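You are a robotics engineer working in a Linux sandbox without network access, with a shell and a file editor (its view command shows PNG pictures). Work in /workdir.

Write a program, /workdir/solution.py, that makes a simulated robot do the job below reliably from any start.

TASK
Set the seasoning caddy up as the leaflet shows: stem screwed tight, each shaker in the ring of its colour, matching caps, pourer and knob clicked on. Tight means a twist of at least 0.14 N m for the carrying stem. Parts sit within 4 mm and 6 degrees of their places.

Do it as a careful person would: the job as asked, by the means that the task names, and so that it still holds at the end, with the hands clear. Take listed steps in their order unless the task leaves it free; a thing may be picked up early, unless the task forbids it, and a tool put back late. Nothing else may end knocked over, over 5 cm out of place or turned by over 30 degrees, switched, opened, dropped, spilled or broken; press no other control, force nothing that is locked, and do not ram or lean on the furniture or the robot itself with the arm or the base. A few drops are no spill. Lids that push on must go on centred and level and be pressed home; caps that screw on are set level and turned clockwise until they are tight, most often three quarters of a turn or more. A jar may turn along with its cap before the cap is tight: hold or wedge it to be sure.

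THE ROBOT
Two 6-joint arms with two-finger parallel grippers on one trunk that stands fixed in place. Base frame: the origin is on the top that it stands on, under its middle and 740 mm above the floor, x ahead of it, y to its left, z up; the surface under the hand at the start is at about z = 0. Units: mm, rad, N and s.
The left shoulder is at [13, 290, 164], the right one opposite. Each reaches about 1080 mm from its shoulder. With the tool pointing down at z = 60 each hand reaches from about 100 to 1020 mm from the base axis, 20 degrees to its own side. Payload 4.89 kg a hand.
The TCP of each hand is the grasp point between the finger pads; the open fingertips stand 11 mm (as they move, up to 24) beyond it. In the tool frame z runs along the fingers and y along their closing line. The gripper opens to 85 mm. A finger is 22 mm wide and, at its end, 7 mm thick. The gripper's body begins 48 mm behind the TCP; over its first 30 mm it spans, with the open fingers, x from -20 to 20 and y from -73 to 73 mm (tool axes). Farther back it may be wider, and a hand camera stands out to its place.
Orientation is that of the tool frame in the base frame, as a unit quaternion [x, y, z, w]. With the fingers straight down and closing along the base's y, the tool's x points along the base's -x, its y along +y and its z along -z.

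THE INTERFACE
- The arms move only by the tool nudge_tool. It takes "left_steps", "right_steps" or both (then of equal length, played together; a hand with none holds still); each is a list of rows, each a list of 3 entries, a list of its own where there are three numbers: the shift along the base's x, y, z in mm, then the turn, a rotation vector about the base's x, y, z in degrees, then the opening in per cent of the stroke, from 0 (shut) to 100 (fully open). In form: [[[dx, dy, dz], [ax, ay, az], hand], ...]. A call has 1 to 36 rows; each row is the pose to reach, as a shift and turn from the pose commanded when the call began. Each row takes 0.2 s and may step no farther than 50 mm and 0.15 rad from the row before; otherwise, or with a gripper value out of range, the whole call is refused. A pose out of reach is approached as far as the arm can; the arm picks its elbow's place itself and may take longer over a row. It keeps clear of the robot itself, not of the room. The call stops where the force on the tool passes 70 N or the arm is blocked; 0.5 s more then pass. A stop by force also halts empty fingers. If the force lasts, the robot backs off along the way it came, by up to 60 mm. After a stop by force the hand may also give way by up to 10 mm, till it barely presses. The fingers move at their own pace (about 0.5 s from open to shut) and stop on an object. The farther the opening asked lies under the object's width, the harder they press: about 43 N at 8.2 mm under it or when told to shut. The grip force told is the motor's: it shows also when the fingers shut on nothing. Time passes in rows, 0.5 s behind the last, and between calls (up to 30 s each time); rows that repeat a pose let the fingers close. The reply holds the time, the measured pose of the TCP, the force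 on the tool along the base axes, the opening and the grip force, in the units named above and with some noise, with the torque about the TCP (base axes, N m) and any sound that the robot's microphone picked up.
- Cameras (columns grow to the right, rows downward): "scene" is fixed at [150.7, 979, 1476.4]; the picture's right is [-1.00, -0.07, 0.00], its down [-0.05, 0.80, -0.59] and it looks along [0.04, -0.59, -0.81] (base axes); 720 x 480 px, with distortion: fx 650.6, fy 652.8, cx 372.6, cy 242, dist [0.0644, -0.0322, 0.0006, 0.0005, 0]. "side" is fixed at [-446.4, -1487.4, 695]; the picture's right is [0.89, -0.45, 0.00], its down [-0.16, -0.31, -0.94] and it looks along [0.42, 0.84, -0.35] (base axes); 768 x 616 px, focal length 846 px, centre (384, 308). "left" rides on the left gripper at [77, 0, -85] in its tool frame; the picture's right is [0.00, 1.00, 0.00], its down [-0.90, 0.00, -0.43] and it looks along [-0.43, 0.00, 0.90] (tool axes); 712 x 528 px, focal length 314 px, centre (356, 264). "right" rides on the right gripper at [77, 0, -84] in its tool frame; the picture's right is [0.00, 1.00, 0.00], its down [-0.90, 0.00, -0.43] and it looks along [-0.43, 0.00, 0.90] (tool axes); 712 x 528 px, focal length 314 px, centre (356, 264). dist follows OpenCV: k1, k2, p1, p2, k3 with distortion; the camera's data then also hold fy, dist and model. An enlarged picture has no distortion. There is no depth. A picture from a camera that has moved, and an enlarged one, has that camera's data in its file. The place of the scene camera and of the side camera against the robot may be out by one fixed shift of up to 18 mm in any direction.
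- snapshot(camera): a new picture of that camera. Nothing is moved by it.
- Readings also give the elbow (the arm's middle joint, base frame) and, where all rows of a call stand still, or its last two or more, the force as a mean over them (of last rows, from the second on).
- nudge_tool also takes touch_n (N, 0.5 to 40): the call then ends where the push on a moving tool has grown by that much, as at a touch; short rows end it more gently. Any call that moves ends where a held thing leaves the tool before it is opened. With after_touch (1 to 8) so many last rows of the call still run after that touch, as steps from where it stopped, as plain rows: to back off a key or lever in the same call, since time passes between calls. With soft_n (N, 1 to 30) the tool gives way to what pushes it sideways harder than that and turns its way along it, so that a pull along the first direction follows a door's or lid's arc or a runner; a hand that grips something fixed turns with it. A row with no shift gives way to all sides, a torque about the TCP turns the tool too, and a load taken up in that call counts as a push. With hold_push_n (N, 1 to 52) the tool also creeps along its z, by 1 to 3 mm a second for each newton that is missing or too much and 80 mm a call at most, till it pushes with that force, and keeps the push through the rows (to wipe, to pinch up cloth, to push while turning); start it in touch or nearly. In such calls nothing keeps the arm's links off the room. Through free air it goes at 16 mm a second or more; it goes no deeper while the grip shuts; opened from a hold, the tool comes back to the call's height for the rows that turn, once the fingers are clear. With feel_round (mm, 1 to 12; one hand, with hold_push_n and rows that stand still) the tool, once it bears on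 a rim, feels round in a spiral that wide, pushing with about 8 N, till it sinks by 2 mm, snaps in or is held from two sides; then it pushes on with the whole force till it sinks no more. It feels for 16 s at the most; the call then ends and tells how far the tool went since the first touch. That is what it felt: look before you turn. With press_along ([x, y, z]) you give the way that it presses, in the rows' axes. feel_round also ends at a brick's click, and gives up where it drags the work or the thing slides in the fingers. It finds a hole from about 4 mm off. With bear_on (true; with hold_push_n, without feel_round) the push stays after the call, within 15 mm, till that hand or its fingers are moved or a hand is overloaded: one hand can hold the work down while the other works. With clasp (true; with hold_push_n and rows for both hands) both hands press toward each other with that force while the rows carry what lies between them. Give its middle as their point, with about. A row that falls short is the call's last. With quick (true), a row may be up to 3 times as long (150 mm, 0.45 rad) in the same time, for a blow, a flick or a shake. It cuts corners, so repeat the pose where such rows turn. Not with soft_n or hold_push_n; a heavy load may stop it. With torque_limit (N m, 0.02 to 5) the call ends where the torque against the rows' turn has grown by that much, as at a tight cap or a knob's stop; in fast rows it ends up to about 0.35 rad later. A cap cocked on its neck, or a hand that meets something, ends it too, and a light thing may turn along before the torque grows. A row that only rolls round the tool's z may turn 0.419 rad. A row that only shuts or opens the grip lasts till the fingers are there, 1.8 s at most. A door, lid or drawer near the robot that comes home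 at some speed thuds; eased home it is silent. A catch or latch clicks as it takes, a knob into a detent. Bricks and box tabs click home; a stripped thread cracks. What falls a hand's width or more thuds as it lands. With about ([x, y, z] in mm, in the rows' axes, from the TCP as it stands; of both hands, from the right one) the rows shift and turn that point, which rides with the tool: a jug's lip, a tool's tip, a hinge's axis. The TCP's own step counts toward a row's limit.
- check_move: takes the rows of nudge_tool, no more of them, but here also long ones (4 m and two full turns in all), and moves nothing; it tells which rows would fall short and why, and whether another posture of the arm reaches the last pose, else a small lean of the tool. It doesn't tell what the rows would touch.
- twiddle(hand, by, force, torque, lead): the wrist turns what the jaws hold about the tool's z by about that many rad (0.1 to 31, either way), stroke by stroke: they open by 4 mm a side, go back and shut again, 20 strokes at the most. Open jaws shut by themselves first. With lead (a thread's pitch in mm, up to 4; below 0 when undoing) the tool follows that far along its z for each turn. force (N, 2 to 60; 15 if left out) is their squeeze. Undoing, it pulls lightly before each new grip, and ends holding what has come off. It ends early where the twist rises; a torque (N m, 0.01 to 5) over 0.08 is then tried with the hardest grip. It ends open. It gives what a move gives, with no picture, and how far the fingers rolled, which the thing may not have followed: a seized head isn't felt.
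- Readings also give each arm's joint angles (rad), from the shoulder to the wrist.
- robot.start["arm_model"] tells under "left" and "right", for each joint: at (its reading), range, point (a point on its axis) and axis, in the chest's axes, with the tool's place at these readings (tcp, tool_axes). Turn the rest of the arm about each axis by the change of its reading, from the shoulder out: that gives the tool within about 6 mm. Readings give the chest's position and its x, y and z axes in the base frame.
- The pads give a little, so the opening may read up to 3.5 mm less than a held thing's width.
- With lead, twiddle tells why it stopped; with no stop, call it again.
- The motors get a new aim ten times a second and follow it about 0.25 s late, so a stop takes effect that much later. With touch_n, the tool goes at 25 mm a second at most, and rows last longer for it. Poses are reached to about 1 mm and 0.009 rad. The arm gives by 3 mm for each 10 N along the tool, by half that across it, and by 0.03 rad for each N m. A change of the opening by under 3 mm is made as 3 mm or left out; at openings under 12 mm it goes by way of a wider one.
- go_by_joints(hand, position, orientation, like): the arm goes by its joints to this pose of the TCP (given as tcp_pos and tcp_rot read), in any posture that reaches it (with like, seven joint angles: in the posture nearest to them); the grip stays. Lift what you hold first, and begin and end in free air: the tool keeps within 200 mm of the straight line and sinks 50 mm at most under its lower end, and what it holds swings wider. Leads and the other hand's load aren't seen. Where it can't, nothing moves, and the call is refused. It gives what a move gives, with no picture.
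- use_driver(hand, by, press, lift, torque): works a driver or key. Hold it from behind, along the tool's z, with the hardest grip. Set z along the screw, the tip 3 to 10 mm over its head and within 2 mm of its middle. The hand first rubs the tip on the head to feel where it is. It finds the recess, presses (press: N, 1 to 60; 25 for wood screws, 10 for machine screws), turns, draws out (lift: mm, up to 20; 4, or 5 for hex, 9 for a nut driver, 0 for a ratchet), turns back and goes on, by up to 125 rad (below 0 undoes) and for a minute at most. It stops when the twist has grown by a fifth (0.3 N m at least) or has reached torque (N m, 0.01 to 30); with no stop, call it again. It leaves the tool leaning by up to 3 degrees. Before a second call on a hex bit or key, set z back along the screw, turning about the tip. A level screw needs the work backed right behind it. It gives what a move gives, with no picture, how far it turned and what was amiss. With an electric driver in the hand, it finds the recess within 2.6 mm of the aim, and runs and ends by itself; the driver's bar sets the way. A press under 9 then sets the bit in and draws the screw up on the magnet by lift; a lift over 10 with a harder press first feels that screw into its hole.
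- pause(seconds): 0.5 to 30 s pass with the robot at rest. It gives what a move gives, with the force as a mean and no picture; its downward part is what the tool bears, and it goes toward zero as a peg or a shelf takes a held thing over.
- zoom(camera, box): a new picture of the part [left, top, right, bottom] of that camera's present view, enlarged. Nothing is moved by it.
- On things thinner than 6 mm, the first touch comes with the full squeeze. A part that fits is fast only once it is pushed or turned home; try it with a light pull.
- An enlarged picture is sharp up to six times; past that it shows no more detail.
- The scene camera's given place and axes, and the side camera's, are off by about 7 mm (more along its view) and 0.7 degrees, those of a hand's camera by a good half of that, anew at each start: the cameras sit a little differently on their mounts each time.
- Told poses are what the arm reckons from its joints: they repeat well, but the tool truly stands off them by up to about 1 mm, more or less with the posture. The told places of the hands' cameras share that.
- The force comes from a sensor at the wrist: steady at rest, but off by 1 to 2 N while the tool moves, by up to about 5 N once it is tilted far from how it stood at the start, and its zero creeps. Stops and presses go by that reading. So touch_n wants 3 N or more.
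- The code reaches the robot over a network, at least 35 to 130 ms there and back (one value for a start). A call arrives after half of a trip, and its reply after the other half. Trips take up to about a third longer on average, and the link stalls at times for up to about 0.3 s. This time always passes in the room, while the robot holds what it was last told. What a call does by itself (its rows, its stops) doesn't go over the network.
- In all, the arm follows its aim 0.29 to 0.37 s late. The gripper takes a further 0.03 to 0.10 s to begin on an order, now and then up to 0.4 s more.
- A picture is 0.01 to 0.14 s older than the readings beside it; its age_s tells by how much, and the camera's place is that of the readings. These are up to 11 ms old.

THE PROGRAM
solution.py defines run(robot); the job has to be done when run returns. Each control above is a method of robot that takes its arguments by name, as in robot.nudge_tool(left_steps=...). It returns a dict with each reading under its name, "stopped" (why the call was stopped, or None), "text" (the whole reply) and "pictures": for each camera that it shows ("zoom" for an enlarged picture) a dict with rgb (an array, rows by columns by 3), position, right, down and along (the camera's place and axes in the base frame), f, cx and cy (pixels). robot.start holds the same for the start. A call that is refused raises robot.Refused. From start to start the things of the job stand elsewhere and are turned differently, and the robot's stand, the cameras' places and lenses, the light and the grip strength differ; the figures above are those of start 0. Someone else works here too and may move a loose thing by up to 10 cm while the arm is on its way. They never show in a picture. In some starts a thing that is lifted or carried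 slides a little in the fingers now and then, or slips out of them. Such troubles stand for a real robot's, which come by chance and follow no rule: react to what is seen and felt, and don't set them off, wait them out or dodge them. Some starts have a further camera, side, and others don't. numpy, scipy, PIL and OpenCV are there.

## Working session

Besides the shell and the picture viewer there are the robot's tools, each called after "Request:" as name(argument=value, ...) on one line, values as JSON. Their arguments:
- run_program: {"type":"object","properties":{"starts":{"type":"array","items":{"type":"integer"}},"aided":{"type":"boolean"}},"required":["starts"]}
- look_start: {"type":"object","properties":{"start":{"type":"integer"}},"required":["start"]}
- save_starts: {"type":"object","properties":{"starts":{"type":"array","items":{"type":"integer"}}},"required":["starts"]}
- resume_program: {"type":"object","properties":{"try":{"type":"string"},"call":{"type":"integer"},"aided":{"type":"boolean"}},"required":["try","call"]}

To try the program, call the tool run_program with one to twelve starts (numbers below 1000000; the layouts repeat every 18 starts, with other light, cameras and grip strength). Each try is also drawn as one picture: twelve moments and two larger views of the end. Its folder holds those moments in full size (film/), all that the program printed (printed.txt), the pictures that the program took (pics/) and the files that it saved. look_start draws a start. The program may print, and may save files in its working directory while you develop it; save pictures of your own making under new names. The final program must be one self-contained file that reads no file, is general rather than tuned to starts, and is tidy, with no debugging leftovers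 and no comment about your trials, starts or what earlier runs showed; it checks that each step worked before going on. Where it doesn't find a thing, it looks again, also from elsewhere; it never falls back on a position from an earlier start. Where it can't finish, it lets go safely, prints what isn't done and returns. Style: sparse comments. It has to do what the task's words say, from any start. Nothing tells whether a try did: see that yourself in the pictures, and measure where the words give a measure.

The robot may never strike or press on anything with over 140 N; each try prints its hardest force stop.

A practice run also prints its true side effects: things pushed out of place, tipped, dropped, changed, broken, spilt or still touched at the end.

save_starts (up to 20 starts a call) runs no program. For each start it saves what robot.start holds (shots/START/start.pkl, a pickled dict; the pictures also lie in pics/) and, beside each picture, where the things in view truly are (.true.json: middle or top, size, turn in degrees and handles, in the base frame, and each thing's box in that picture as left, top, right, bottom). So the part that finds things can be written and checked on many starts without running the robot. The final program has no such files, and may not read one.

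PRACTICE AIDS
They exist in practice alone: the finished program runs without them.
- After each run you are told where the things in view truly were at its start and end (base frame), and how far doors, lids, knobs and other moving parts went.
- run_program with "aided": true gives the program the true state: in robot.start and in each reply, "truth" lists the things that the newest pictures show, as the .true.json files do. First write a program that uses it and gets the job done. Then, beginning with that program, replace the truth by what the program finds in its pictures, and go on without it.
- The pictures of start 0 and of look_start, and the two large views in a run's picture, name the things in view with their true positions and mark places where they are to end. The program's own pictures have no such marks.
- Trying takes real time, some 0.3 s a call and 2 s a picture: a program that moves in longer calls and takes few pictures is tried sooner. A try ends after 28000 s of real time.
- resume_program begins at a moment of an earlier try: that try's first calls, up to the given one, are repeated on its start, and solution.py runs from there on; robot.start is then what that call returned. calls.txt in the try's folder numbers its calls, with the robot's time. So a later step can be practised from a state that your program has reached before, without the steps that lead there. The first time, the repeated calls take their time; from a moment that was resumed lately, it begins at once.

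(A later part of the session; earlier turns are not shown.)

```bash
cd /workdir; cat src/c_view.py src/c_w_fit.py src/f_parts.py
```

```text
# ---------------------------------------------------------------- pictures

HUES = {"red": (2, 13), "brown": (24, 10), "yellow": (52, 14), "green": (70, 13), "blue": (222, 16)}
COLOURS = [*HUES, "black", "white", "metal"]
BINS = 8


def ramp(value, zero, one):
    return np.clip((value - zero) / (one - zero), 0, 1)


def colour_shares(rgb, table):
    """How far each pixel is of each of COLOURS; `table` is the table's brightness."""
    hue, saturation, value = cv2.split(cv2.cvtColor(rgb, cv2.COLOR_RGB2HSV))
    vivid = ramp(saturation, 0.15, 0.33) * ramp(value / table, 0.15, 0.35)
    shares = [vivid * np.exp(-(((hue - middle + 180) % 360 - 180) / width) ** 4) for middle, width in HUES.values()]
    plain = 1 - ramp(saturation * value / np.maximum(value, table), 0.15, 0.3)
    return shares + [plain * ramp(value / table, 1.15, 0.55), plain * ramp(value / table, 0.9, 1.4), plain]


def edge_shares(rgb):
    """How clearly an edge of each of BINS directions passes near each pixel."""
    dx, dy = (cv2.Sobel(rgb, cv2.CV_32F, *order, scale=1 / 8) for order in ((1, 0), (0, 1)))
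    xx, yy, xy = ((a * b).sum(2) for a, b in ((dx, dx), (dy, dy), (dx, dy)))
    near = cv2.getStructuringElement(cv2.MORPH_ELLIPSE, (5, 5))
    shares = []
    for a in np.arange(BINS) * 2 * np.pi / BINS:
        aligned = np.maximum((yy - xx) * float(np.cos(a)) - 2 * xy * float(np.sin(a)), 0) / (xx + yy + 16)
        shares.append(cv2.GaussianBlur(cv2.dilate(aligned ** 2, near), (0, 0), 1.5))
    return np.maximum(shares - 0.6 * np.roll(shares, BINS // 2, 0), 0)


def camera_pose(picture):
    axes = np.array([picture["right"], picture["down"], picture["along"]], float).T
    return Pose(np.array(picture["position"], float), Rotation.from_matrix(axes).as_matrix())


def screened(eye, points, screens):
    """Which points are hidden from `eye` by some balls."""
    rays, centres = (points - eye).astype(np.float32), (screens[:, :3] - eye).astype(np.float32)
    far = np.linalg.norm(rays, axis=1, keepdims=True)
    along = rays / far @ centres.T
    inside = along ** 2 - (centres ** 2).sum(1) + screens[:, 3].astype(np.float32) ** 2
    return ((inside > 0) & (along > 0) & (along < far)).any(1)


class Lens:
    """A hand camera: its mount, the error of that mount and its colour cast."""

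    def __init__(self, picture, tool):
        self.mount = tool.inv() @ camera_pose(picture)
        self.f, self.centre = picture["f"], np.array([picture["cx"], picture["cy"]])
        self.size = np.array(picture["rgb"].shape[1::-1], float)
        self.error = at()
        self.gain = np.ones(3, np.float32)

    def box(self, tool, point, size):
        local = (tool @ self.mount @ self.error).inv().apply(point)
        depth = max(local[2], 1)
        half = np.clip(size * self.f / depth / self.size[1], 1 / 6, 0.95) * self.size / 2
        middle = np.clip(self.centre + self.f * local[:2] / depth, half, self.size - half)
        return np.r_[middle - half, middle + half]


class View:
    """One picture; `blind` are the robot's balls and `depth` is the distance to what it looks at."""

    def __init__(self, picture, lens, blind, depth):
        self.told, self.lens, self.f = camera_pose(picture), lens, picture["f"]
        self.centre = np.array([picture["cx"], picture["cy"]]) - 0.5
        self.image = cv2.GaussianBlur(np.asarray(picture["rgb"], np.uint8), (0, 0), 0.8)
        self.size = np.array(self.image.shape[1::-1])
        self.depth, self.blind, self.cache = depth, self.within(blind), {}
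        self.open = np.ones(self.size[::-1] // 6, np.uint8)
        self.hide(blind)

    @property
    def pose(self):
        return self.told @ self.lens.error

    def rays(self, pixels):
        return np.c_[(pixels - self.centre) / self.f, np.ones(len(pixels))] @ self.pose.R.T

    def pixels(self, points):
        local = self.pose.inv().apply(points)
        return self.centre + self.f * local[..., :2] / np.maximum(local[..., 2:], 1e-3)

    def within(self, some):
        corners = self.rays(np.array([[0, 0], [1, 0], [1, 1], [0, 1]]) * self.size)
        inward = unit(np.cross(corners, np.roll(corners, -1, 0)))
        return some[((some[:, :3] - self.pose.p) @ inward.T).min(1) > -some[:, 3] - 10]

    def hide(self, some):
        """Leaves what lies behind these balls out of all later searches."""
        rows, columns = np.nonzero(self.open)
        pixels = (np.c_[columns, rows] + 0.5) * self.size / self.open.shape[::-1]
        for batch in np.array_split(self.within(some), len(some) // 200 + 1):
            gone = screened(self.pose.p, self.pose.p + 1e4 * self.rays(pixels), batch)
            self.open[rows[gone], columns[gone]] = 0
        for maps in self.cache.values():
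            maps *= self.mask(maps.shape[:0:-1])

    def mask(self, size):
        return np.pad(cv2.resize(self.open, size, interpolation=cv2.INTER_NEAREST_EXACT)[1:-1, 1:-1], 1)

    def maps(self, grain):
        """Edge and colour shares as 1 to 255 in cells `grain` mm wide; 0 where nothing can be seen."""
        if grain not in self.cache:
            size = np.round(self.size / max(2.0, grain * self.f / self.depth)).astype(int)
            fine = cv2.resize(self.image, 2 * size, interpolation=cv2.INTER_AREA) * self.lens.gain
            coarse, mask = cv2.resize(fine, size, interpolation=cv2.INTER_AREA), self.mask(size)
            table = np.percentile(coarse.max(2)[mask >= mask.max()], 30) + 1
            shares = [cv2.resize(share, size, interpolation=cv2.INTER_AREA) for share in edge_shares(fine)]
            shares += [cv2.blur(share, (3, 3)) for share in colour_shares(coarse, table)]
            self.cache[grain] = (1 + 254 * np.clip(shares, 0, 1)).astype(np.uint8) * mask
        return self.cache[grain]

    def lookup(self, grain, channels, points, shifts):
        """The maps' values at each point under each shift."""
        maps = self.maps(grain)
        scale = maps.shape[:0:-1] / self.size
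        K = np.c_[np.diag(self.f * scale), (self.centre + 0.5) * scale]
        K = np.vstack([K, Z]) @ self.pose.R.T
        u, v, w = (K @ shifts.T).astype(np.float32)[..., None] + (K @ (points - self.pose.p).T).astype(np.float32)[:, None]
        w = np.maximum(w, 1e-3)
        u, v = (np.clip(c / w, 0, n - 1).astype(np.int32) for c, n in ((u, maps.shape[2]), (v, maps.shape[1])))
        return maps.take((np.int32(channels) * maps.shape[1] + v) * maps.shape[2] + u)

    def frames(self, points, margin=4):
        pixels = self.pixels(points)
        return np.all((pixels > margin) & (pixels < self.size - 1 - margin), -1)

    def sees(self, points, screens=NO_BALLS):
        seen = self.frames(points)
        seen[seen] = ~screened(self.pose.p, points[seen], np.vstack([self.blind, self.within(screens)]))
        return seen

    def sample(self, pixels):
        pixels = np.asarray(pixels, np.float32)
        return cv2.remap(self.image, pixels[..., 0], pixels[..., 1], cv2.INTER_LINEAR,
                         borderMode=cv2.BORDER_REPLICATE).astype(np.float32)

    def edges(self, points, tangents, reach):
        """Finds an edge within `reach` mm of each point. Gives the direction and distance to it,
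        the mm that a pixel spans there, how clear an edge it is (0 to 1) and its heading in the picture."""
        normals = unit(np.cross(points - self.pose.p, tangents))
        pixels, ahead, beside = self.pixels(points + 0.1 * np.array([0 * points, tangents, normals]))
        along = unit(ahead - pixels)
        across = along[:, ::-1] * [1, -1]
        span = 0.1 / ((beside - pixels) * across).sum(1)
        reach = max(reach / np.median(np.abs(span)), 1.5)
        steps = np.arange(-int(reach) - 3, int(reach) + 4)
        lines = pixels[:, None] + steps[:, None] * across[:, None]
        before, middle, after = (self.sample(lines + k * along[:, None]) for k in (-1.5, 0, 1.5))
        strip = (before + middle + after) / 3
        slope = np.linalg.norm(strip[:, 2:] - strip[:, :-2], axis=2) / 2
        skew = np.linalg.norm(after - before, axis=2)[:, 2:-2] / 3
        a, b, c = slope[:, :-2], slope[:, 1:-1], slope[:, 2:]
        clear = ((b >= a) & (b > c)) * b ** 2 / (b ** 2 + 4 * skew ** 2 + 9)
        offsets = steps[2:-2] + 0.5 * (a - c) / np.minimum(a - 2 * b + c, -1e-3)
        best = (clear * b ** 0.25 * np.exp(-(steps[2:-2] / reach) ** 2)).argmax(1)
        pick = np.arange(len(points)), best
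        return normals, offsets[pick] * span, np.abs(span), clear[pick], np.arctan2(along[:, 1], along[:, 0])


# ---------------------------------------------------------------- fitting shapes to pictures

TABLE = (-40, 720), (-660, 660)
FREE = np.array([8, 8, 8, 0.2, 0.2, 0.2])
RESTING = np.array([8, 8, 1.5, 0.06, 0.06, 0.2])
FLAT = np.array([8, 8, 0.01, 1e-4, 1e-4, 0.2])
PINCHED = np.array([4, 0.5, 4, 0.01, 0.12, 0.05])
SEATED = np.array([2, 2, 0.7, 0.003, 0.003, 0.01])


def bare_table(places):
    return np.zeros(len(places))


class Match:
    """A shape that is looked for in some views. `screens` may hide it and nothing shows below `floor`;
    a colour that cannot be seen counts as agreeing by `trust`."""

    def __init__(self, shape, views, screens=NO_BALLS, floor=-np.inf, trust=0.2):
        self.shape, self.views, self.screens, self.floor, self.trust = shape, views, screens, floor, trust

    def outlines(self, pose):
        for view in self.views:
            rows = self.shape.outline(pose.inv().apply(view.pose.p))
            points, tangents = pose.apply(rows[:, :3]), rows[:, 3:] @ pose.R.T
            seen = view.sees(points, self.screens) & (points[:, 2] > self.floor)
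            if seen.sum() > 5:
                yield view, points[seen], tangents[seen]

    def refine(self, pose, reaches=(4, 3, 2, 1.5, 1, 0.7), slack=FREE, axes=np.eye(3)):
        """Draws the outline onto the edges. `slack` is how freely it shifts along and turns about `axes`."""
        travelled = np.zeros(6)
        for reach in reaches:
            found = [(points, *view.edges(points, tangents, reach)) for view, points, tangents in self.outlines(pose)]
            if not found:
                break
            points, normals, misses, spans, clear, _ = map(np.concatenate, zip(*found))
            middle = pose.apply(self.shape.middle)
            J = np.c_[normals @ axes, np.cross(points - middle, normals) @ axes]
            noise = np.hypot(reach / 4, 0.5 * spans)
            step = np.zeros(6)
            for widen in (2, 1, 1):
                weights = clear / (widen ** 2 * noise ** 2 + (misses - J @ step) ** 2) / 4
                step = np.linalg.solve(J.T * weights @ J + np.diag(slack ** -2.0),
                                       J.T * weights @ misses - travelled * slack ** -2.0)
            travelled += step
            R = turn(axes @ step[3:])
            pose = Pose(middle + axes @ step[:3] + R @ (pose.p - middle), R @ pose.R)
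        return pose

    def support(self, pose):
        """The share of the outline that lies on clear edges, in which each direction counts alike."""
        hits, counts = np.zeros(4), np.full(4, 8.0)
        for view, points, tangents in self.outlines(pose):
            _, misses, spans, clear, heading = view.edges(points, tangents, 1.0)
            sector = np.round((heading - np.angle(np.exp(2j * heading).sum()) / 2) * 4 / np.pi).astype(int) % 4
            hits += np.bincount(sector, clear * np.exp(-(misses / np.hypot(0.7, spans)) ** 2), 4)
            counts += np.bincount(sector, None, 4)
        return np.average(np.sqrt(hits / counts), weights=np.sqrt(counts)) ** 2

    def colouring(self, pose):
        """How well the least fitting colour agrees."""
        shares = {colour: [[self.trust] * 6] for colour, _ in self.shape.paint}
        for view in self.views:
            for colour, points in self.shape.patches(pose.inv().apply(view.pose.p)):
                points = pose.apply(points)
                points = points[view.sees(points, self.screens) & (points[:, 2] > self.floor)]
                values = view.lookup(1.5, BINS + COLOURS.index(colour), points, np.zeros((1, 3)))
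                shares[colour].append(values[values > 0] / 255)
        return min(np.concatenate(values).mean() for values in shares.values())

    def quality(self, pose):
        return self.support(pose) * (0.2 + 0.8 * ramp(self.colouring(pose), 0.05, 0.4))

    def sweep(self, views, pose, shifts):
        """Rough scores of a pose under each of many shifts."""
        sums, counts = np.zeros((2, 1 + len(self.shape.paint), len(shifts)))
        site = pose.shifted(shifts.mean(0))
        for view in views:
            eye = site.inv().apply(view.pose.p)
            rows = self.shape.outline(eye)
            rows = rows[site.apply(rows[:, :3])[:, 2] > self.floor]
            rows = rows[(np.arange(60) * 0.618 % 1 * len(rows)).astype(int)]
            du, dv = (view.pixels(site.apply(rows[:, :3] + rows[:, 3:])) - view.pixels(site.apply(rows[:, :3]))).T
            groups = [(np.round(np.arctan2(dv, du) / np.pi * BINS) % BINS, rows[:, :3])]
            groups += [(BINS + COLOURS.index(colour), points[:10]) for colour, points in self.shape.patches(eye)]
            for i, (channels, points) in enumerate(groups):
                values = view.lookup(self.shape.grain, channels, pose.apply(points), shifts)
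                sums[i] += values.sum(1) / 255
                counts[i] += np.count_nonzero(values, 1)
        return sums[0] / (counts[0] + 25) * (0.4 + ((sums[1:] + 0.6) / (counts[1:] + 2)).mean(0))

    def best(self, trials, slack=FREE, axes=np.eye(3), keep=5):
        """The best fit and its quality, from trials: lists of (pose, shifts) that lie close together."""
        rough = []
        for trial in trials:
            pose, shifts = trial[0]
            site = pose.apply(self.shape.middle) + shifts.mean(0)
            views = [view for view in self.views if len(view.within(balls(site, self.shape.size / 3)))]
            scored = []
            for pose, shifts in trial:
                scores = self.sweep(views, pose, shifts)
                scored.append((scores.max(), pose.shifted(shifts[scores.argmax()]), views))
            rough += sorted(scored, key=first, reverse=True)[:max(3, keep // len(trials))]
        fits = [(0.0, None)]
        for _, pose, views in sorted(rough, key=first, reverse=True)[:keep]:
            near = Match(self.shape, views, self.screens, self.floor, self.trust)
            pose = near.refine(pose, np.geomspace(2.5 * self.shape.grain, 0.8, 7), slack, axes)
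            fits.append((near.quality(pose), pose))
        return max(fits, key=first)

    def shown(self, pose):
        """The share of the outline that is open to the best view."""
        return max((len(points) / len(self.shape.outline(pose.inv().apply(view.pose.p)))
                    for view, points, _ in self.outlines(pose)), default=0)

    def track(self, pose, spans, turns, slack, axes=np.eye(3)):
        """The quality and pose of a shape that has stayed near `pose`; a fit farther off has to be clearly better."""
        near = self.refine(pose, slack=slack, axes=axes)
        fits = [(self.quality(near), near)]
        if fits[0][0] < 0.7:
            fits.append(self.best(self.around(pose, spans, turns, axes), slack, axes, keep=3))
        quality, fit = fits[-1] if fits[-1][0] > 1.1 * fits[0][0] else fits[0]
        return quality, Pose(fit.p, swing(pose.axis, fit.axis) @ pose.R) if self.shape.round else fit

    def sites(self, height, ground):
        """Places on the table with the shape's colours and a closed outline, the likeliest first."""
        places = grid(*TABLE, step=5)
        size = len(np.unique(places[:, 0])), -1
        points = np.c_[places, ground(places) + height]
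        colours = [BINS + COLOURS.index(colour) for colour, _ in self.shape.paint]
        total = seen = 0
        for view in self.views:
            values = view.lookup(1.5, np.r_[:BINS, colours][:, None], points, np.zeros((1, 3))) / np.float32(255)
            sharp = np.dstack([value.reshape(size) for value in (*values, np.sign(values[0]))])
            soft = cv2.GaussianBlur(sharp, (0, 0), self.shape.spread / 7)
            closed = np.exp(np.log(soft[..., :BINS] + 1e-4).mean(2, keepdims=True))
            total, seen = total + np.dstack([closed, soft[..., BINS:-1]]), seen + soft[..., -1:]
        score = (total / (seen + 0.5)).prod(2)
        peaks = np.flatnonzero((score == cv2.dilate(score, np.ones((9, 9)))) & (score > 0.02 * score.max()))
        return places[peaks[np.argsort(-score.ravel()[peaks])]]

    def resting(self, tilt, ground, sites=slice(5), yaws=(-np.pi, np.pi)):
        """Trials of the shape as it rests at `tilt` in any heading, round given sites or a slice of the likeliest."""
        shape, step = self.shape, 2 * self.shape.grain
        R = turn(X * tilt)
        rest = Pose(-R @ shape.anchor * [1, 1, 0] - (shape.skin[:, :3] @ R[2]).min() * Z, R)
        count = 1 if shape.round and abs(np.sin(tilt)) < 0.01 else int(np.ptp(yaws) * shape.size / 4 / step) + 1
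        poses = [at(yaw=yaw) @ rest for yaw in np.linspace(*yaws, count, endpoint=False)]
        if isinstance(sites, slice):
            sites = self.sites(rest.apply(shape.anchor)[2], ground)[sites]
        radius = 13 + 0.8 * shape.spread
        disc = grid((-radius, radius), (-radius, radius), step=step)
        disc = disc[np.hypot(*disc.T) <= radius]
        return [[(pose, shifts) for pose in poses]
                for shifts in (np.c_[site + disc, ground(site + disc)] for site in sites)]

    def around(self, pose, spans, turns=(0 * Z,), axes=np.eye(3)):
        """A trial near a known pose: shifted by up to `spans` along `axes`, and turned by each of `turns`."""
        shifts = grid(*((-span, span) for span in spans), step=2 * self.shape.grain) @ axes.T
        middle = pose.apply(self.shape.middle)
        return [[(Pose(middle + R @ (pose.p - middle), R @ pose.R), shifts) for R in (turn(axes @ t) for t in turns)]]


def calibrate(lens, views, block):
    """Finds the error of a camera's mount from its views of the block. Gives the block's pose and the views that agree."""
    sightings = []
    for view in views:
        match = Match(BLOCK, [view])
        _, pose = match.best(match.around(block, (24, 24, 0), np.outer([-3, 0, 3], Z * DEG)), FLAT, keep=2)
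        pose = match.refine(pose or block, (4, 3, 2, 1.5, 1, 0.7))
        if match.support(pose) > 0.55:
            points = next(match.outlines(pose))[1][::6]
            sightings.append((view, pose.inv().apply(points), view.pixels(points)))

    def apply(x):
        lens.error = Pose(x[:3], turn(x[3:6] / 300))
        return Pose(block.p + [x[6], x[7], 0], turn(Z * x[8] / 100) @ block.R)

    def misses(x):
        pose = apply(x)
        return [(view.pixels(pose.apply(points)) - pixels).ravel() * view.depth / view.f
                for view, points, pixels in sightings]

    fit = least_squares(lambda x: np.concatenate(misses(x) + [0.1 * x]), np.zeros(9), loss="soft_l1", f_scale=0.5)
    return apply(fit.x), [view for (view, *_), miss in zip(sightings, misses(fit.x)) if np.abs(miss).mean() < 0.6]


# ---------------------------------------------------------------- the things of the job

Hold = namedtuple("Hold", "pose width cost drag", defaults=[None])
TOP, SIDE, BOTTOM = 0, 90, 180
ROUND = tuple(range(0, 360, 15))


def holds(point, width, reach, pitch, cost=0.0, spins=ROUND):
    """Tool poses in a part's frame that pinch `point`, the fingertips' corners passing it by `reach`."""
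    point = point * Z if np.isscalar(point) else np.array(point, float)
    leans = (0, 15, -15, 30, -30, 45, -45) if pitch == SIDE else (0, 15, -15, 30, -30)
    found = []
    for spin, lean, roll in itertools.product(spins, leans, (0, np.pi) if pitch == SIDE else (0,)):
        R = turn(Z * spin * DEG) @ turn(Y * (pitch + lean) * DEG) @ DOWN @ turn(Z * roll)
        bite = (reach - 11 * abs(np.sin(lean * DEG))) / np.cos(lean * DEG)
        if bite > 1:
            found.append(Hold(Pose(point + (bite - tip(width)) * R[:, 2], R), width, cost + abs(lean) / 15))
    return found


class Thing:
    """Something on the table. `tilts` are the ways in which it may rest, in degrees, the likeliest first."""

    def __init__(self, name, shape, tilts=(0,), sites=None, yaws=(-180, 180)):
        self.name, self.shape, self.tilts, self.sites, self.yaws = name, shape, tilts, sites, yaws
        self.pose, self.lost, self.seated, self.hand = None, True, False, None
        self.doubts, self.sought = [], False

    @property
    def middle(self):
        return self.pose.apply(self.shape.middle)


class Part(Thing):
    """A thing that goes onto `base` at `seat` (in the block's frame), first meeting it `entry` mm higher.
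    Fingertips press it home at `crown`."""

    def __init__(self, name, shape, tilts, base, seat, entry, fastening, grips, crown=None):
        super().__init__(name, shape, tilts)
        self.base, self.seat, self.entry, self.fastening, self.holds = base, at(seat), entry, fastening, grips
        self.crown = np.array(crown or (0, 0, shape.top), float)
        self.in_hand, self.origin, self.done = None, None, False
        self.tries, self.misses, self.used = 0, 0, []
        self.skin = cKDTree(np.vstack([solid.skin(2.0)[:, :3] for solid in shape.solids]))

    @property
    def rolls(self):
        return self.shape.round and abs(self.pose.axis[2]) < 0.5

    def upright(self, in_hand):
        """Whether it can be put in its place when it sits like this in the tool's frame."""
        return angle(in_hand.axis, -Z) < (5 if self.fastening == "screw" else 40) * DEG


def caddy_parts(block):
    """The parts in the order of the leaflet."""
    usual = (0, 90, 180, 70, 110, 20)
    stem = Part("stem", STEM, (0, 88), block, (*STUD, 32), 12, "screw",
                holds(100, 24.6, 10, TOP) + holds(50, 16, 7.5, SIDE) + holds(35, 16, 7.5, SIDE, 1))
    knob = Part("knob", KNOB, usual, stem, (*STUD, 144), 12, "click",
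                holds(23.5, 38, 10, TOP) + holds(23.5, 38, 14, SIDE) + holds(0, 24, 8, SIDE) + holds(6, 24, 6, BOTTOM))
    grips = holds(50, 44, 9, TOP) + holds(18, 44, 16, SIDE) + holds(47, 44, 16, SIDE, 1) + holds(10, 44, 12, BOTTOM)
    shakers = [Part(f"{colour} shaker", shaker_shape(colour), usual, block, (*ring, FLOOR), 18, None, grips)
               for colour, ring in RINGS.items()]
    grips = holds(9.5, 44, 6.5, TOP) + holds(7, 44, 12, SIDE) + holds(6.5, 44, 6.5, BOTTOM)
    caps = [Part(f"{colour} cap", cap_shape(colour), (0, 20, 180, 160, 90), shaker, (*ring, 74), 12, "click", grips)
            for (colour, ring), shaker in zip(RINGS.items(), shakers)]
    cruet = Part("cruet", CRUET, usual, block, (*CRUET_WELL, FLOOR), 18, None,
                 holds(101, 24, 9, TOP) + holds(40, 50, 18, SIDE) + holds(58, 50, 18, SIDE, 1)
                 + holds(25, 50, 18, SIDE, 1) + holds(12, 50, 14, BOTTOM))
    pourer = Part("pourer", POURER, (90, 75, 105, 0), cruet, (*CRUET_WELL, 106), 16, "click",
                  holds(23.5, 21, 5.5, TOP) + holds(2.5, 12.6, 8, SIDE) + holds(0, 12.6, 8, SIDE, 1)
                  + holds(28.5, 21, 8, SIDE, 2), (0, 0, 27.5))
    grips = holds(26, 32, 4.5, TOP, 2) + holds(8, 32, 8, BOTTOM)
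    for x in (35, 50, 62):
        grips += holds((x, 0, 28), 12, 6, TOP, x / 50, (0, 180)) + holds((x, 0, 24), 12, 6, BOTTOM, 0, (0, 180))
    for side, roll in itertools.product((1, -1), (0, np.pi)):
        R = turn(X * side * np.pi / 2) @ turn(Z * roll)
        grips.append(Hold(Pose(16 * Z + (12 - tip(32)) * R[:, 2], R), 32, 0))
    scoop = Part("scoop", SCOOP, (0, 180, 90, -90), block, (*CUP_WELL, FLOOR), 18, None, grips, (38, 0, 31.5))
    return [stem, knob, *shakers, *caps, cruet, pourer, scoop]
```

```bash
cd /workdir; cat src/g_scene.py src/h_plan.py
```

```text
# ---------------------------------------------------------------- keeping track of the table

SURE, LIKELY, FAINT = 0.45, 0.33, 0.2
STATIONS = [(380, 260, 0), (330, 170, 90), (260, 150, 175), (400, 400, -90)]
FAR_STATIONS = [(470, 480, -150), (300, 560, -60), (220, 60, 20), (500, 330, 130), (400, 60, -120)]
TILES = (0, 30, 356, 294), (356, 30, 712, 294)


def pointing_down(point, yaw):
    return at(point, yaw) @ Pose(0 * Z, DOWN)


def levelled(pose):
    """The same pose of a round thing, with its x axis level."""
    x = unit(np.cross(pose.axis, Z)) if abs(pose.axis[2]) < 0.998 else unit(X - pose.axis * pose.axis[0])
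    return Pose(pose.p, np.array([x, np.cross(pose.axis, x), pose.axis]).T)


class Scene:
    """Where the things are, as far as the pictures have told."""

    def __init__(self, rig):
        self.rig = rig
        self.leaflet = Thing("leaflet", LEAFLET, (60,), grid((620, 620), (-160, 160), step=160), (-115, -65))
        self.block = Thing("block", BLOCK)
        self.boards = [Thing("board", shape, (0,), grid((330, 330), sorted((200 * side, 440 * side)), step=120),
                             (-135, -45)) for shape, side in ((BOARD, 1), (PEG_BOARD, -1))]
        self.parts = caddy_parts(self.block)

    def known(self, things, but=()):
        for part in self.parts:
            if part.hand:
                part.pose = self.rig.tool(part.hand) @ part.in_hand
            elif part.seated:
                part.pose = self.block.pose @ part.seat
        return [thing for thing in things if thing.pose is not None and thing not in but]

    def ground(self, places):
        heights = np.zeros(len(places))
        for thing in self.known([self.block, *self.boards]):
            slab = thing.shape.solids[0]
            heights[slab.contains(thing.pose.inv().apply(np.c_[places, np.full(len(places), 4)]))] = slab.high[2]
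        return heights

    def screens(self, *but):
        return np.vstack([NO_BALLS] + [moved(thing.pose, thing.shape.balls)
                                       for thing in self.known([self.leaflet, *self.parts], but) if not thing.lost])

    def map_room(self, *but):
        """Gives the arms their obstacles."""
        things = self.known([self.leaflet, self.block, *self.boards, *self.parts], but)
        self.rig.room = cKDTree(np.vstack([[1e4, 0, 0]] + [thing.pose.apply(thing.shape.skin[:, :3])
                                                           for thing in things if not thing.hand]))

    def match(self, thing, views):
        on_block = thing is not self.block and not thing.hand and self.ground(thing.middle[None, :2])[0] == DECK
        return Match(thing.shape, views, self.screens(thing), DECK - 1 if on_block else -np.inf, 0.4)

    def check(self, thing, views, needed=FAINT):
        """Follows a thing in some views, or marks it as lost."""
        part = isinstance(thing, Part)
        turns = np.outer(range(-20, 21, 5) if part else (-2, 0, 2), Z * DEG)
        quality, pose = self.match(thing, views).track(thing.pose, (12, 12, 0), turns, RESTING if part else FLAT)
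        thing.lost, thing.sought = quality < needed, False
        if quality > LIKELY:
            thing.pose = pose

    def sunk(self, part, views):
        """The best fit of a part that has fallen into its place or into a well of the block."""
        match = Match(part.shape, views, self.screens(part), DECK - 1)
        spots = [part.seat.shifted(4 * Z)]
        if part.shape.round and part.shape.top > 25:
            spots += [at((*well, FLOOR + 4)) for well in (*RINGS.values(), CRUET_WELL)]
        return match.best([match.around(self.block.pose @ spot, (3, 3, 6))[0] for spot in spots], FREE / 2, keep=4)

    def search(self, thing, views, least=LIKELY):
        """Looks all over the views for a thing; a less usual way to rest needs a better fit."""
        match, part = Match(thing.shape, views, self.screens(thing)), isinstance(thing, Part)
        batches = [slice(5), slice(5, 14)] if thing.sites is None else [thing.sites]
        best, handled = (least, None), part and thing.origin is not None

        def rated(quality, pose, weight):
            places = thing.doubts if pose else ()
            doubts = sum(np.linalg.norm(pose.apply(thing.shape.middle) - place) < 15 for place in places)
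            return quality * weight * 0.85 ** doubts, pose

        if handled:
            best = max(best, rated(*self.sunk(thing, views), 0.9), key=first)
        for tilts, weight in ((thing.tilts[:2], 1), (thing.tilts[2:], 0.85)):
            for sites, lean in itertools.product(batches, tilts):
                if best[1] is None or part and (best[0] < SURE or handled and sites is batches[0]):
                    trials = match.resting(lean * DEG, self.ground if part else bare_table, sites,
                                           np.radians(thing.yaws))
                    best = max(best, rated(*match.best(trials, FREE if part else FLAT), weight), key=first)
        if best[1]:
            thing.pose, thing.lost = best[1], False
            if handled:
                off = (self.block.pose @ thing.seat).inv() @ thing.pose
                thing.seated = np.hypot(*off.p[:2]) < 4 and abs(off.p[2]) < thing.entry and angle(off.axis, Z) < 8 * DEG
        return best[0]

    def loose(self):
        """The parts that lie about, those first that are easiest to tell."""
        return sorted((part for part in self.parts if not part.seated and not part.hand),
                      key=lambda part: (part.shape.paint[0][0] == "metal" or part.shape is POURER,
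                                        part.shape.size < 60, part.shape.paint[0][0] == "black"))

    def refresh(self, views, aimed=None):
        """Checks the block and the loose parts, and searches these views for those that have gone."""
        things = [thing for thing in (self.block, *self.loose()) if not thing.lost]
        for thing in things:
            if thing is aimed:
                self.check(thing, views, LIKELY)
            elif self.match(thing, views).shown(thing.pose) > (0.3 if thing is self.block else 0.75):
                self.check(thing, views)
        self.find([thing for thing in things if thing.lost], views, SURE)

    def find(self, things, views, least=LIKELY):
        for thing in things:
            for view in views:
                view.hide(self.screens(*self.parts) if thing is self.block else self.screens())
            self.search(thing, views, least)
        self.map_room()

    def missing(self):
        return [thing for thing in (self.block, *self.loose()) if thing.lost]

    def scan(self, hand, station, offset=0 * Z):
        x, y, yaw = station
        side = 1 if hand == "left" else -1
        try:
            self.rig.travel(hand, pointing_down(offset + (x, side * y, 400), -side * yaw * DEG))
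        except Trouble:
            return []
        return [self.rig.zoom(hand, tile, 520) for tile in TILES]

    def vantages(self, hand, point, height, count):
        """Clear tool poses over a point that look at it from well different sides."""
        held, found = self.rig.hand_balls(hand), []
        now = np.arctan2(*-self.rig.tool(hand).R[1::-1, 0])
        for yaw in now + np.radians([0, 170, -170, 90, -90, 130, -130, 45, -45]):
            pose = pointing_down([*point[:2], height], yaw) @ at((-20, 0, 0))
            if all(pose.R[:, 0] @ other.R[:, 0] < 0.3 for other in found) and self.rig.room_at(hand, pose, held) > 20:
                found.append(pose)
        return found[:count]

    def tune(self, hand, views):
        """Calibrates a hand's camera on the block, from high views and from close ones."""
        rig, lens = self.rig, self.rig.lenses[hand]
        views = [view for view in views if view.lens is lens
                 and view.sees(self.block.pose.apply(BLOCK.marks[:, :3])).mean() > 0.5]
        close = []
        for pose in self.vantages(hand, self.block.middle, 200, 3):
            rig.travel(hand, pose)
            close.append(rig.look(hand, self.block.middle, 260))
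        pose, agreeing = calibrate(lens, close + views, self.block.pose)
        if sum(view in agreeing for view in close) < 2:
            lens.error = at()
            raise Trouble("the views of the block disagree")
        self.block.pose = pose

    def explore(self, offset):
        rig = self.rig
        views = [view for hand in HANDS for station in STATIONS for view in self.scan(hand, station, offset)]
        for lens in rig.lenses.values():
            colours = np.vstack([view.image[::8, ::8].reshape(-1, 3) + 1.0 for view in views if view.lens is lens])
            lens.gain = 1 / np.median(colours / colours.mean(1, keepdims=True), 0).astype(np.float32)
        self.search(self.leaflet, views, 0.25)
        for view in views:
            view.hide(self.screens())
        self.block.lost = True
        self.search(self.block, views, 0.07)
        if self.block.lost:
            raise Trouble("the block is not in sight")
        self.map_room()
        for hand in HANDS[::-1]:
            self.tune(hand, views)
        for thing in (self.leaflet, *self.boards):
            self.search(thing, views, 0.25)
        self.find(self.missing(), views)
        rig.floor = CLOTH_TOP

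    def seek(self, thing):
        """Looks from one station after another, the nearest first, until a thing is found."""
        last = self.block.middle if thing.pose is None else thing.middle
        stations = [(hand, station) for hand in HANDS for station in STATIONS + FAR_STATIONS]
        stations.sort(key=lambda s: np.hypot(s[1][0] - last[0], s[1][1] * (1 if s[0] == "left" else -1) - last[1])
                      + 150 * (s[1] in FAR_STATIONS))
        self.rig.floor, views = UNSEEN_TOP, []
        offset = self.rig.rng.uniform(-25, 25, 3)
        for count, (hand, station) in enumerate(stations, 1):
            views += self.scan(hand, station, offset)
            if count in (2, 4, 8, 13, len(stations)):
                self.find(self.missing(), views, LIKELY if count > 2 else SURE)
                if not thing.lost:
                    break
        self.rig.floor = CLOTH_TOP
        thing.sought = True
        if thing.lost:
            raise Trouble(f"the {thing.name} is not in sight")


# ---------------------------------------------------------------- choosing holds and poses

HOVER, RELEASE, PRESSING, ROLLING, DRAG = 55.0, 11.0, 14.0, 4.0, 36.0


def back(pose, by):
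    return pose @ at((0, 0, -by))


def tilt(tool):
    return angle(tool.axis, -Z) / DEG


def cheapest(options, rest):
    """The least total cost and its option. `options` are pairs of a first cost and an option."""
    best = np.inf, None
    for cost, option in sorted(options, key=first):
        if cost >= best[0]:
            break
        best = min(best, (cost + rest(option), option), key=first)
    return best


def shortage(room, wanted):
    return np.inf if room < 1 else max(wanted - room, 0) ** 2 / 15


class Planner:
    """Chooses among the ways to take, pass and place a part; after failures the choice is varied."""

    def __init__(self, scene):
        self.scene, self.rig = scene, scene.rig

    def effort(self, hand, tool, part):
        q = self.rig.arms[hand].joints(tool)
        if q is None:
            return np.inf
        roll = 0.15 * abs(q[5] - self.rig.joints(hand)[5]) + 2 * max(abs(q[5]) - 2.5, 0)
        barred = any(np.linalg.norm(tool.p - pose.p) < 25 and angle(tool.axis, pose.axis) < 10 * DEG
                     for pose in self.rig.barred[hand])
        return (tilt(tool) / 20) ** 2 + roll + 12 * barred + self.rig.rng.uniform(0, min(part.tries, 4))

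    def crowding(self, hand, tool, width, opening):
        """A cost for how near the hand comes to other things on its way to a pose."""
        wide = gripper_balls(opening)
        if any(self.rig.room_at(hand, tool, held) < 0.8 for held in (wide, gripper_balls(width))):
            return np.inf
        way = back(tool, 12), back(tool, 45), back(tool, 80), tool.shifted(50 * Z)
        return shortage(min(self.rig.room_at(hand, pose, wide) for pose in way), 13)

    def blindness(self, hand, tool, points, screens):
        return 5 * screened((tool @ self.rig.lenses[hand].mount).p, points, screens).mean()

    def standoff(self, hand, tool):
        """A clear pose behind the given one from which to look at it."""
        held = self.rig.hand_balls(hand)
        return max((back(tool, by) for by in (130, 100, 80)),
                   key=lambda pose: min(self.rig.room_at(hand, pose, held), 18))

    def placing(self, hand, part, in_hand, width, seat):
        """The cost and tool pose with which a part is best put at `seat`."""
        screens, rim = self.scene.screens(part, part.base), seat.apply(circle(25, part.entry, step=10)[:, :3])
        tools = [seat @ at(yaw=spin * DEG) @ in_hand.inv() for spin in (ROUND if part.shape.round else (0,))]
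        carried = np.vstack([gripper_balls(width), moved(in_hand, part.shape.balls)])

        def rest(tool):
            cost = self.crowding(hand, tool.shifted(1.5 * Z), width, width + RELEASE)
            if cost < np.inf:
                cost += shortage(self.rig.room_at(hand, tool.shifted((part.entry + HOVER) * Z), carried), 13)
                cost += self.blindness(hand, tool.shifted((part.entry + 6) * Z), rim, screens)
            return cost

        return cheapest([(self.effort(hand, tool, part), tool) for tool in tools], rest)

    def pressing(self, part, width):
        """The hand and pose that set the fingertips on a seated part's crown."""
        crown = (self.scene.block.pose @ part.seat).apply(part.crown)
        tools = [back(pointing_down(crown, spin * DEG), tip(width)) for spin in ROUND]
        _, choice = cheapest([(self.effort(hand, tool, part) + np.linalg.norm(self.rig.tool(hand).p - tool.p) / 100,
                               (hand, tool)) for hand in HANDS for tool in tools],
                             lambda option: self.crowding(*option, width, width))
        if choice is None:
            raise Trouble(f"no hand can reach the {part.name}")
        return choice

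    def takeovers(self, part, in_hand, width):
        """Costs and holds with which the other hand can take a held part by its top."""
        giver = np.vstack([moved(back(in_hand.inv(), by), gripper_balls(width + RELEASE * wider))
                           for by, wider in ((0, 0), (0, 1), (20, 1))])
        found = []
        for hold in part.holds:
            if part.upright(hold.pose.inv()):
                taker = np.vstack([moved(back(hold.pose, by), gripper_balls(hold.width + 20 * wider))
                                   for by, wider in ((0, 0), (0, 1), (25, 1))])
                spread = angle(hold.pose.axis, in_hand.inv().axis) / DEG
                cost = shortage(gap(giver, taker), 8) + 1.5 * hold.cost + max(spread - 90, 0) / 20
                if cost < np.inf and self.fits(part, hold, hold.width + 20):
                    found.append((cost, hold))
        return sorted(found, key=first)

    def fits(self, part, hold, opening):
        fingers = np.vstack([moved(back(hold.pose, by), gripper_balls(opening)) for by in (0, 15)]
                            + [moved(hold.pose, gripper_balls(hold.width + 4))])
        return (part.skin.query(fingers[:, :3])[0] > fingers[:, 3]).all()

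    def grasp(self, part):
        """The hand, hold and opening with which a loose part is best taken."""
        seat, screens = self.scene.block.pose @ part.seat, self.scene.screens(part)
        skin, later = part.pose.apply(part.shape.skin[::25, :3]), {}

        def onward(hand, hold):
            in_hand = hold.pose.inv()
            key = hand, hold.width, *np.round(np.r_[in_hand.p, 10 * in_hand.axis, in_hand.R[0] * (not part.shape.round)])
            if key not in later:
                later[key] = (self.placing(hand, part, in_hand, hold.width, seat)[0] if part.upright(in_hand)
                              else min((cost for cost, _ in self.takeovers(part, in_hand, hold.width)), default=np.inf))
            return later[key]

        def rest(option):
            hand, hold, opening = option
            tool = part.pose @ hold.pose
            cost = self.crowding(hand, tool, hold.width, opening) if self.fits(part, hold, opening) else np.inf
            if cost < np.inf:
                cost += onward(hand, hold) + self.blindness(hand, back(tool, 45), skin, screens)
            return cost

        options = []
        for hand, hold in itertools.product(HANDS, part.holds):
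            tool = part.pose @ hold.pose
            if tilt(tool) < 52:
                cost = (self.effort(hand, tool, part) + hold.cost + 8 * (not part.upright(hold.pose.inv()))
                        + np.linalg.norm(tool.p - self.rig.arms[hand].origin) / 150
                        + 3 * sum(hold is used for used in part.used))
                options += [(cost + extra, (hand, hold, hold.width + by)) for by, extra in ((24, 0), (14, 2), (8, 6))]
        return cheapest(options, rest)[1]

    def rolling(self, part):
        """The hand, hold and opening with which the fingertips draw a low part toward the open."""
        rig, skin = self.rig, part.pose.apply(part.shape.skin[:, :3])
        ridge = skin[skin[:, 2] > skin[:, 2].max() - 1].mean(0)
        heading = np.arctan2(part.pose.axis[1], part.pose.axis[0])
        body, columns = moved(part.pose, part.shape.balls), np.vstack([arm.column for arm in rig.arms.values()])
        options = []
        for yaw in heading + np.radians((90, -90) if part.rolls else ROUND[::2]):
            way = turn(Z * yaw)[:, 0]
            ahead, open_air = body + np.r_[DRAG / 2 * way + 2 * Z, 0], balls(ridge + 50 * way + 20 * Z, 60)
            if min(rig.room_gap(ahead, -np.inf), gap(ahead, columns)) > 0:
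                hemmed = -min(rig.room_gap(open_air, -np.inf), gap(open_air, columns) - 30, 0) / 3
                for hand, lean, spin in itertools.product(HANDS, (0, 15, 30), (0, np.pi)):
                    R = turn(Z * yaw) @ turn(Y * lean * DEG)
                    tool = Pose(ridge - DRAG / 4 * way, R) @ pointing_down((-11 * (lean > 0), 0, tip(ROLLING)), spin)
                    hold = Hold(part.pose.inv() @ tool, ROLLING, 0, DRAG * way)
                    options.append((hemmed + self.effort(hand, tool, part), (hand, hold, ROLLING)))

        def rest(option):
            hand, hold, _ = option
            tool = part.pose @ hold.pose
            return sum(self.crowding(hand, pose, ROLLING, ROLLING) for pose in (tool, tool.shifted(hold.drag)))

        return cheapest(options, rest)[1] if np.ptp(skin[:, 2]) < 56 else None

    def access(self, part):
        """How to take a part, or how to draw it clear first where it is hemmed in."""
        grasp = self.grasp(part)
        if grasp:
            hand, hold, opening = grasp
            if opening > hold.width + 10 and self.crowding(hand, part.pose @ hold.pose, hold.width, opening) < 7:
                return grasp
        return (not grasp or part.tries % 3 < 2) and self.rolling(part) or grasp

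    def resting_place(self, part):
        """A free spot for a held part: upright if it is held so, else as it lay before."""
        scene = self.scene
        spots = np.vstack([part.origin.apply(part.shape.middle)]
                          + [board.pose.apply(grid((-60, 60), (-60, 60), (0, 0), step=30))
                             for board in scene.known(scene.boards)])
        others = np.vstack([scene.screens(part), moved(scene.block.pose, BLOCK.balls)])
        spot = max(spots, key=lambda spot: min(gap(balls(spot, 0), others), 110) - np.linalg.norm(spot - part.middle) / 20)
        R = part.origin.R
        if angle(part.in_hand.axis, -Z) < 50 * DEG:
            R = swing(part.origin.axis, Z) @ R if part.origin.axis[2] > 0 else np.eye(3)
        p = spot - R @ part.shape.middle
        return Pose(np.r_[p[:2], scene.ground(spot[None, :2])[0] - (part.shape.skin[:, :3] @ R[2]).min()], R)

    def meeting(self, part):
        """The giver's pose and the taker's hold for passing a part to the other hand."""
        rig, giver, taker = self.rig, part.hand, OTHER[part.hand]
        across = Y * (-1 if giver == "left" else 1)
        options = []
        for cost, hold in self.takeovers(part, part.in_hand, rig.width(giver))[:10]:
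            relative = part.in_hand @ hold.pose
            for _ in range(120):
                middle = Z + relative.axis + rig.rng.normal(0, 0.2, 3)
                level = Rotation.align_vectors([across, -Z], [unit(Z - relative.axis), unit(middle)])[0].as_matrix()
                pose = Pose(rig.rng.uniform((300, -200, 170), (540, 200, 400)), turn(rig.rng.normal(0, 0.4, 3)) @ level)
                efforts = self.effort(giver, pose, part) + self.effort(taker, pose @ relative, part)
                options.append((cost + efforts / 4 + pose.p[2] / 80, (pose, hold)))

        def rest(option):
            pose, hold = option
            goal, held = pose @ part.in_hand @ hold.pose, gripper_balls(hold.width + 20)
            rooms = [rig.room_at(giver, tool, rig.hand_balls(giver)) for tool in (pose, back(pose, 60))]
            rooms += [rig.room_at(taker, tool, held) for tool in (goal, back(goal, 80))]
            if min(rooms) > 0:
                for a, b in ((pose, goal), (back(pose, 60), goal), (pose, back(goal, 80))):
                    qa, qb = rig.arms[giver].joints(a), rig.arms[taker].joints(b)
                    rooms += [gap(np.vstack(rig.arms[giver].links(qa)), rig.body(taker, qb, held)) - 20,
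                              gap(np.vstack(rig.arms[taker].links(qb)), rig.body(giver, qa)) - 20]
            return shortage(min(rooms) - 8, 15)

        return cheapest(options, rest)[1]
```

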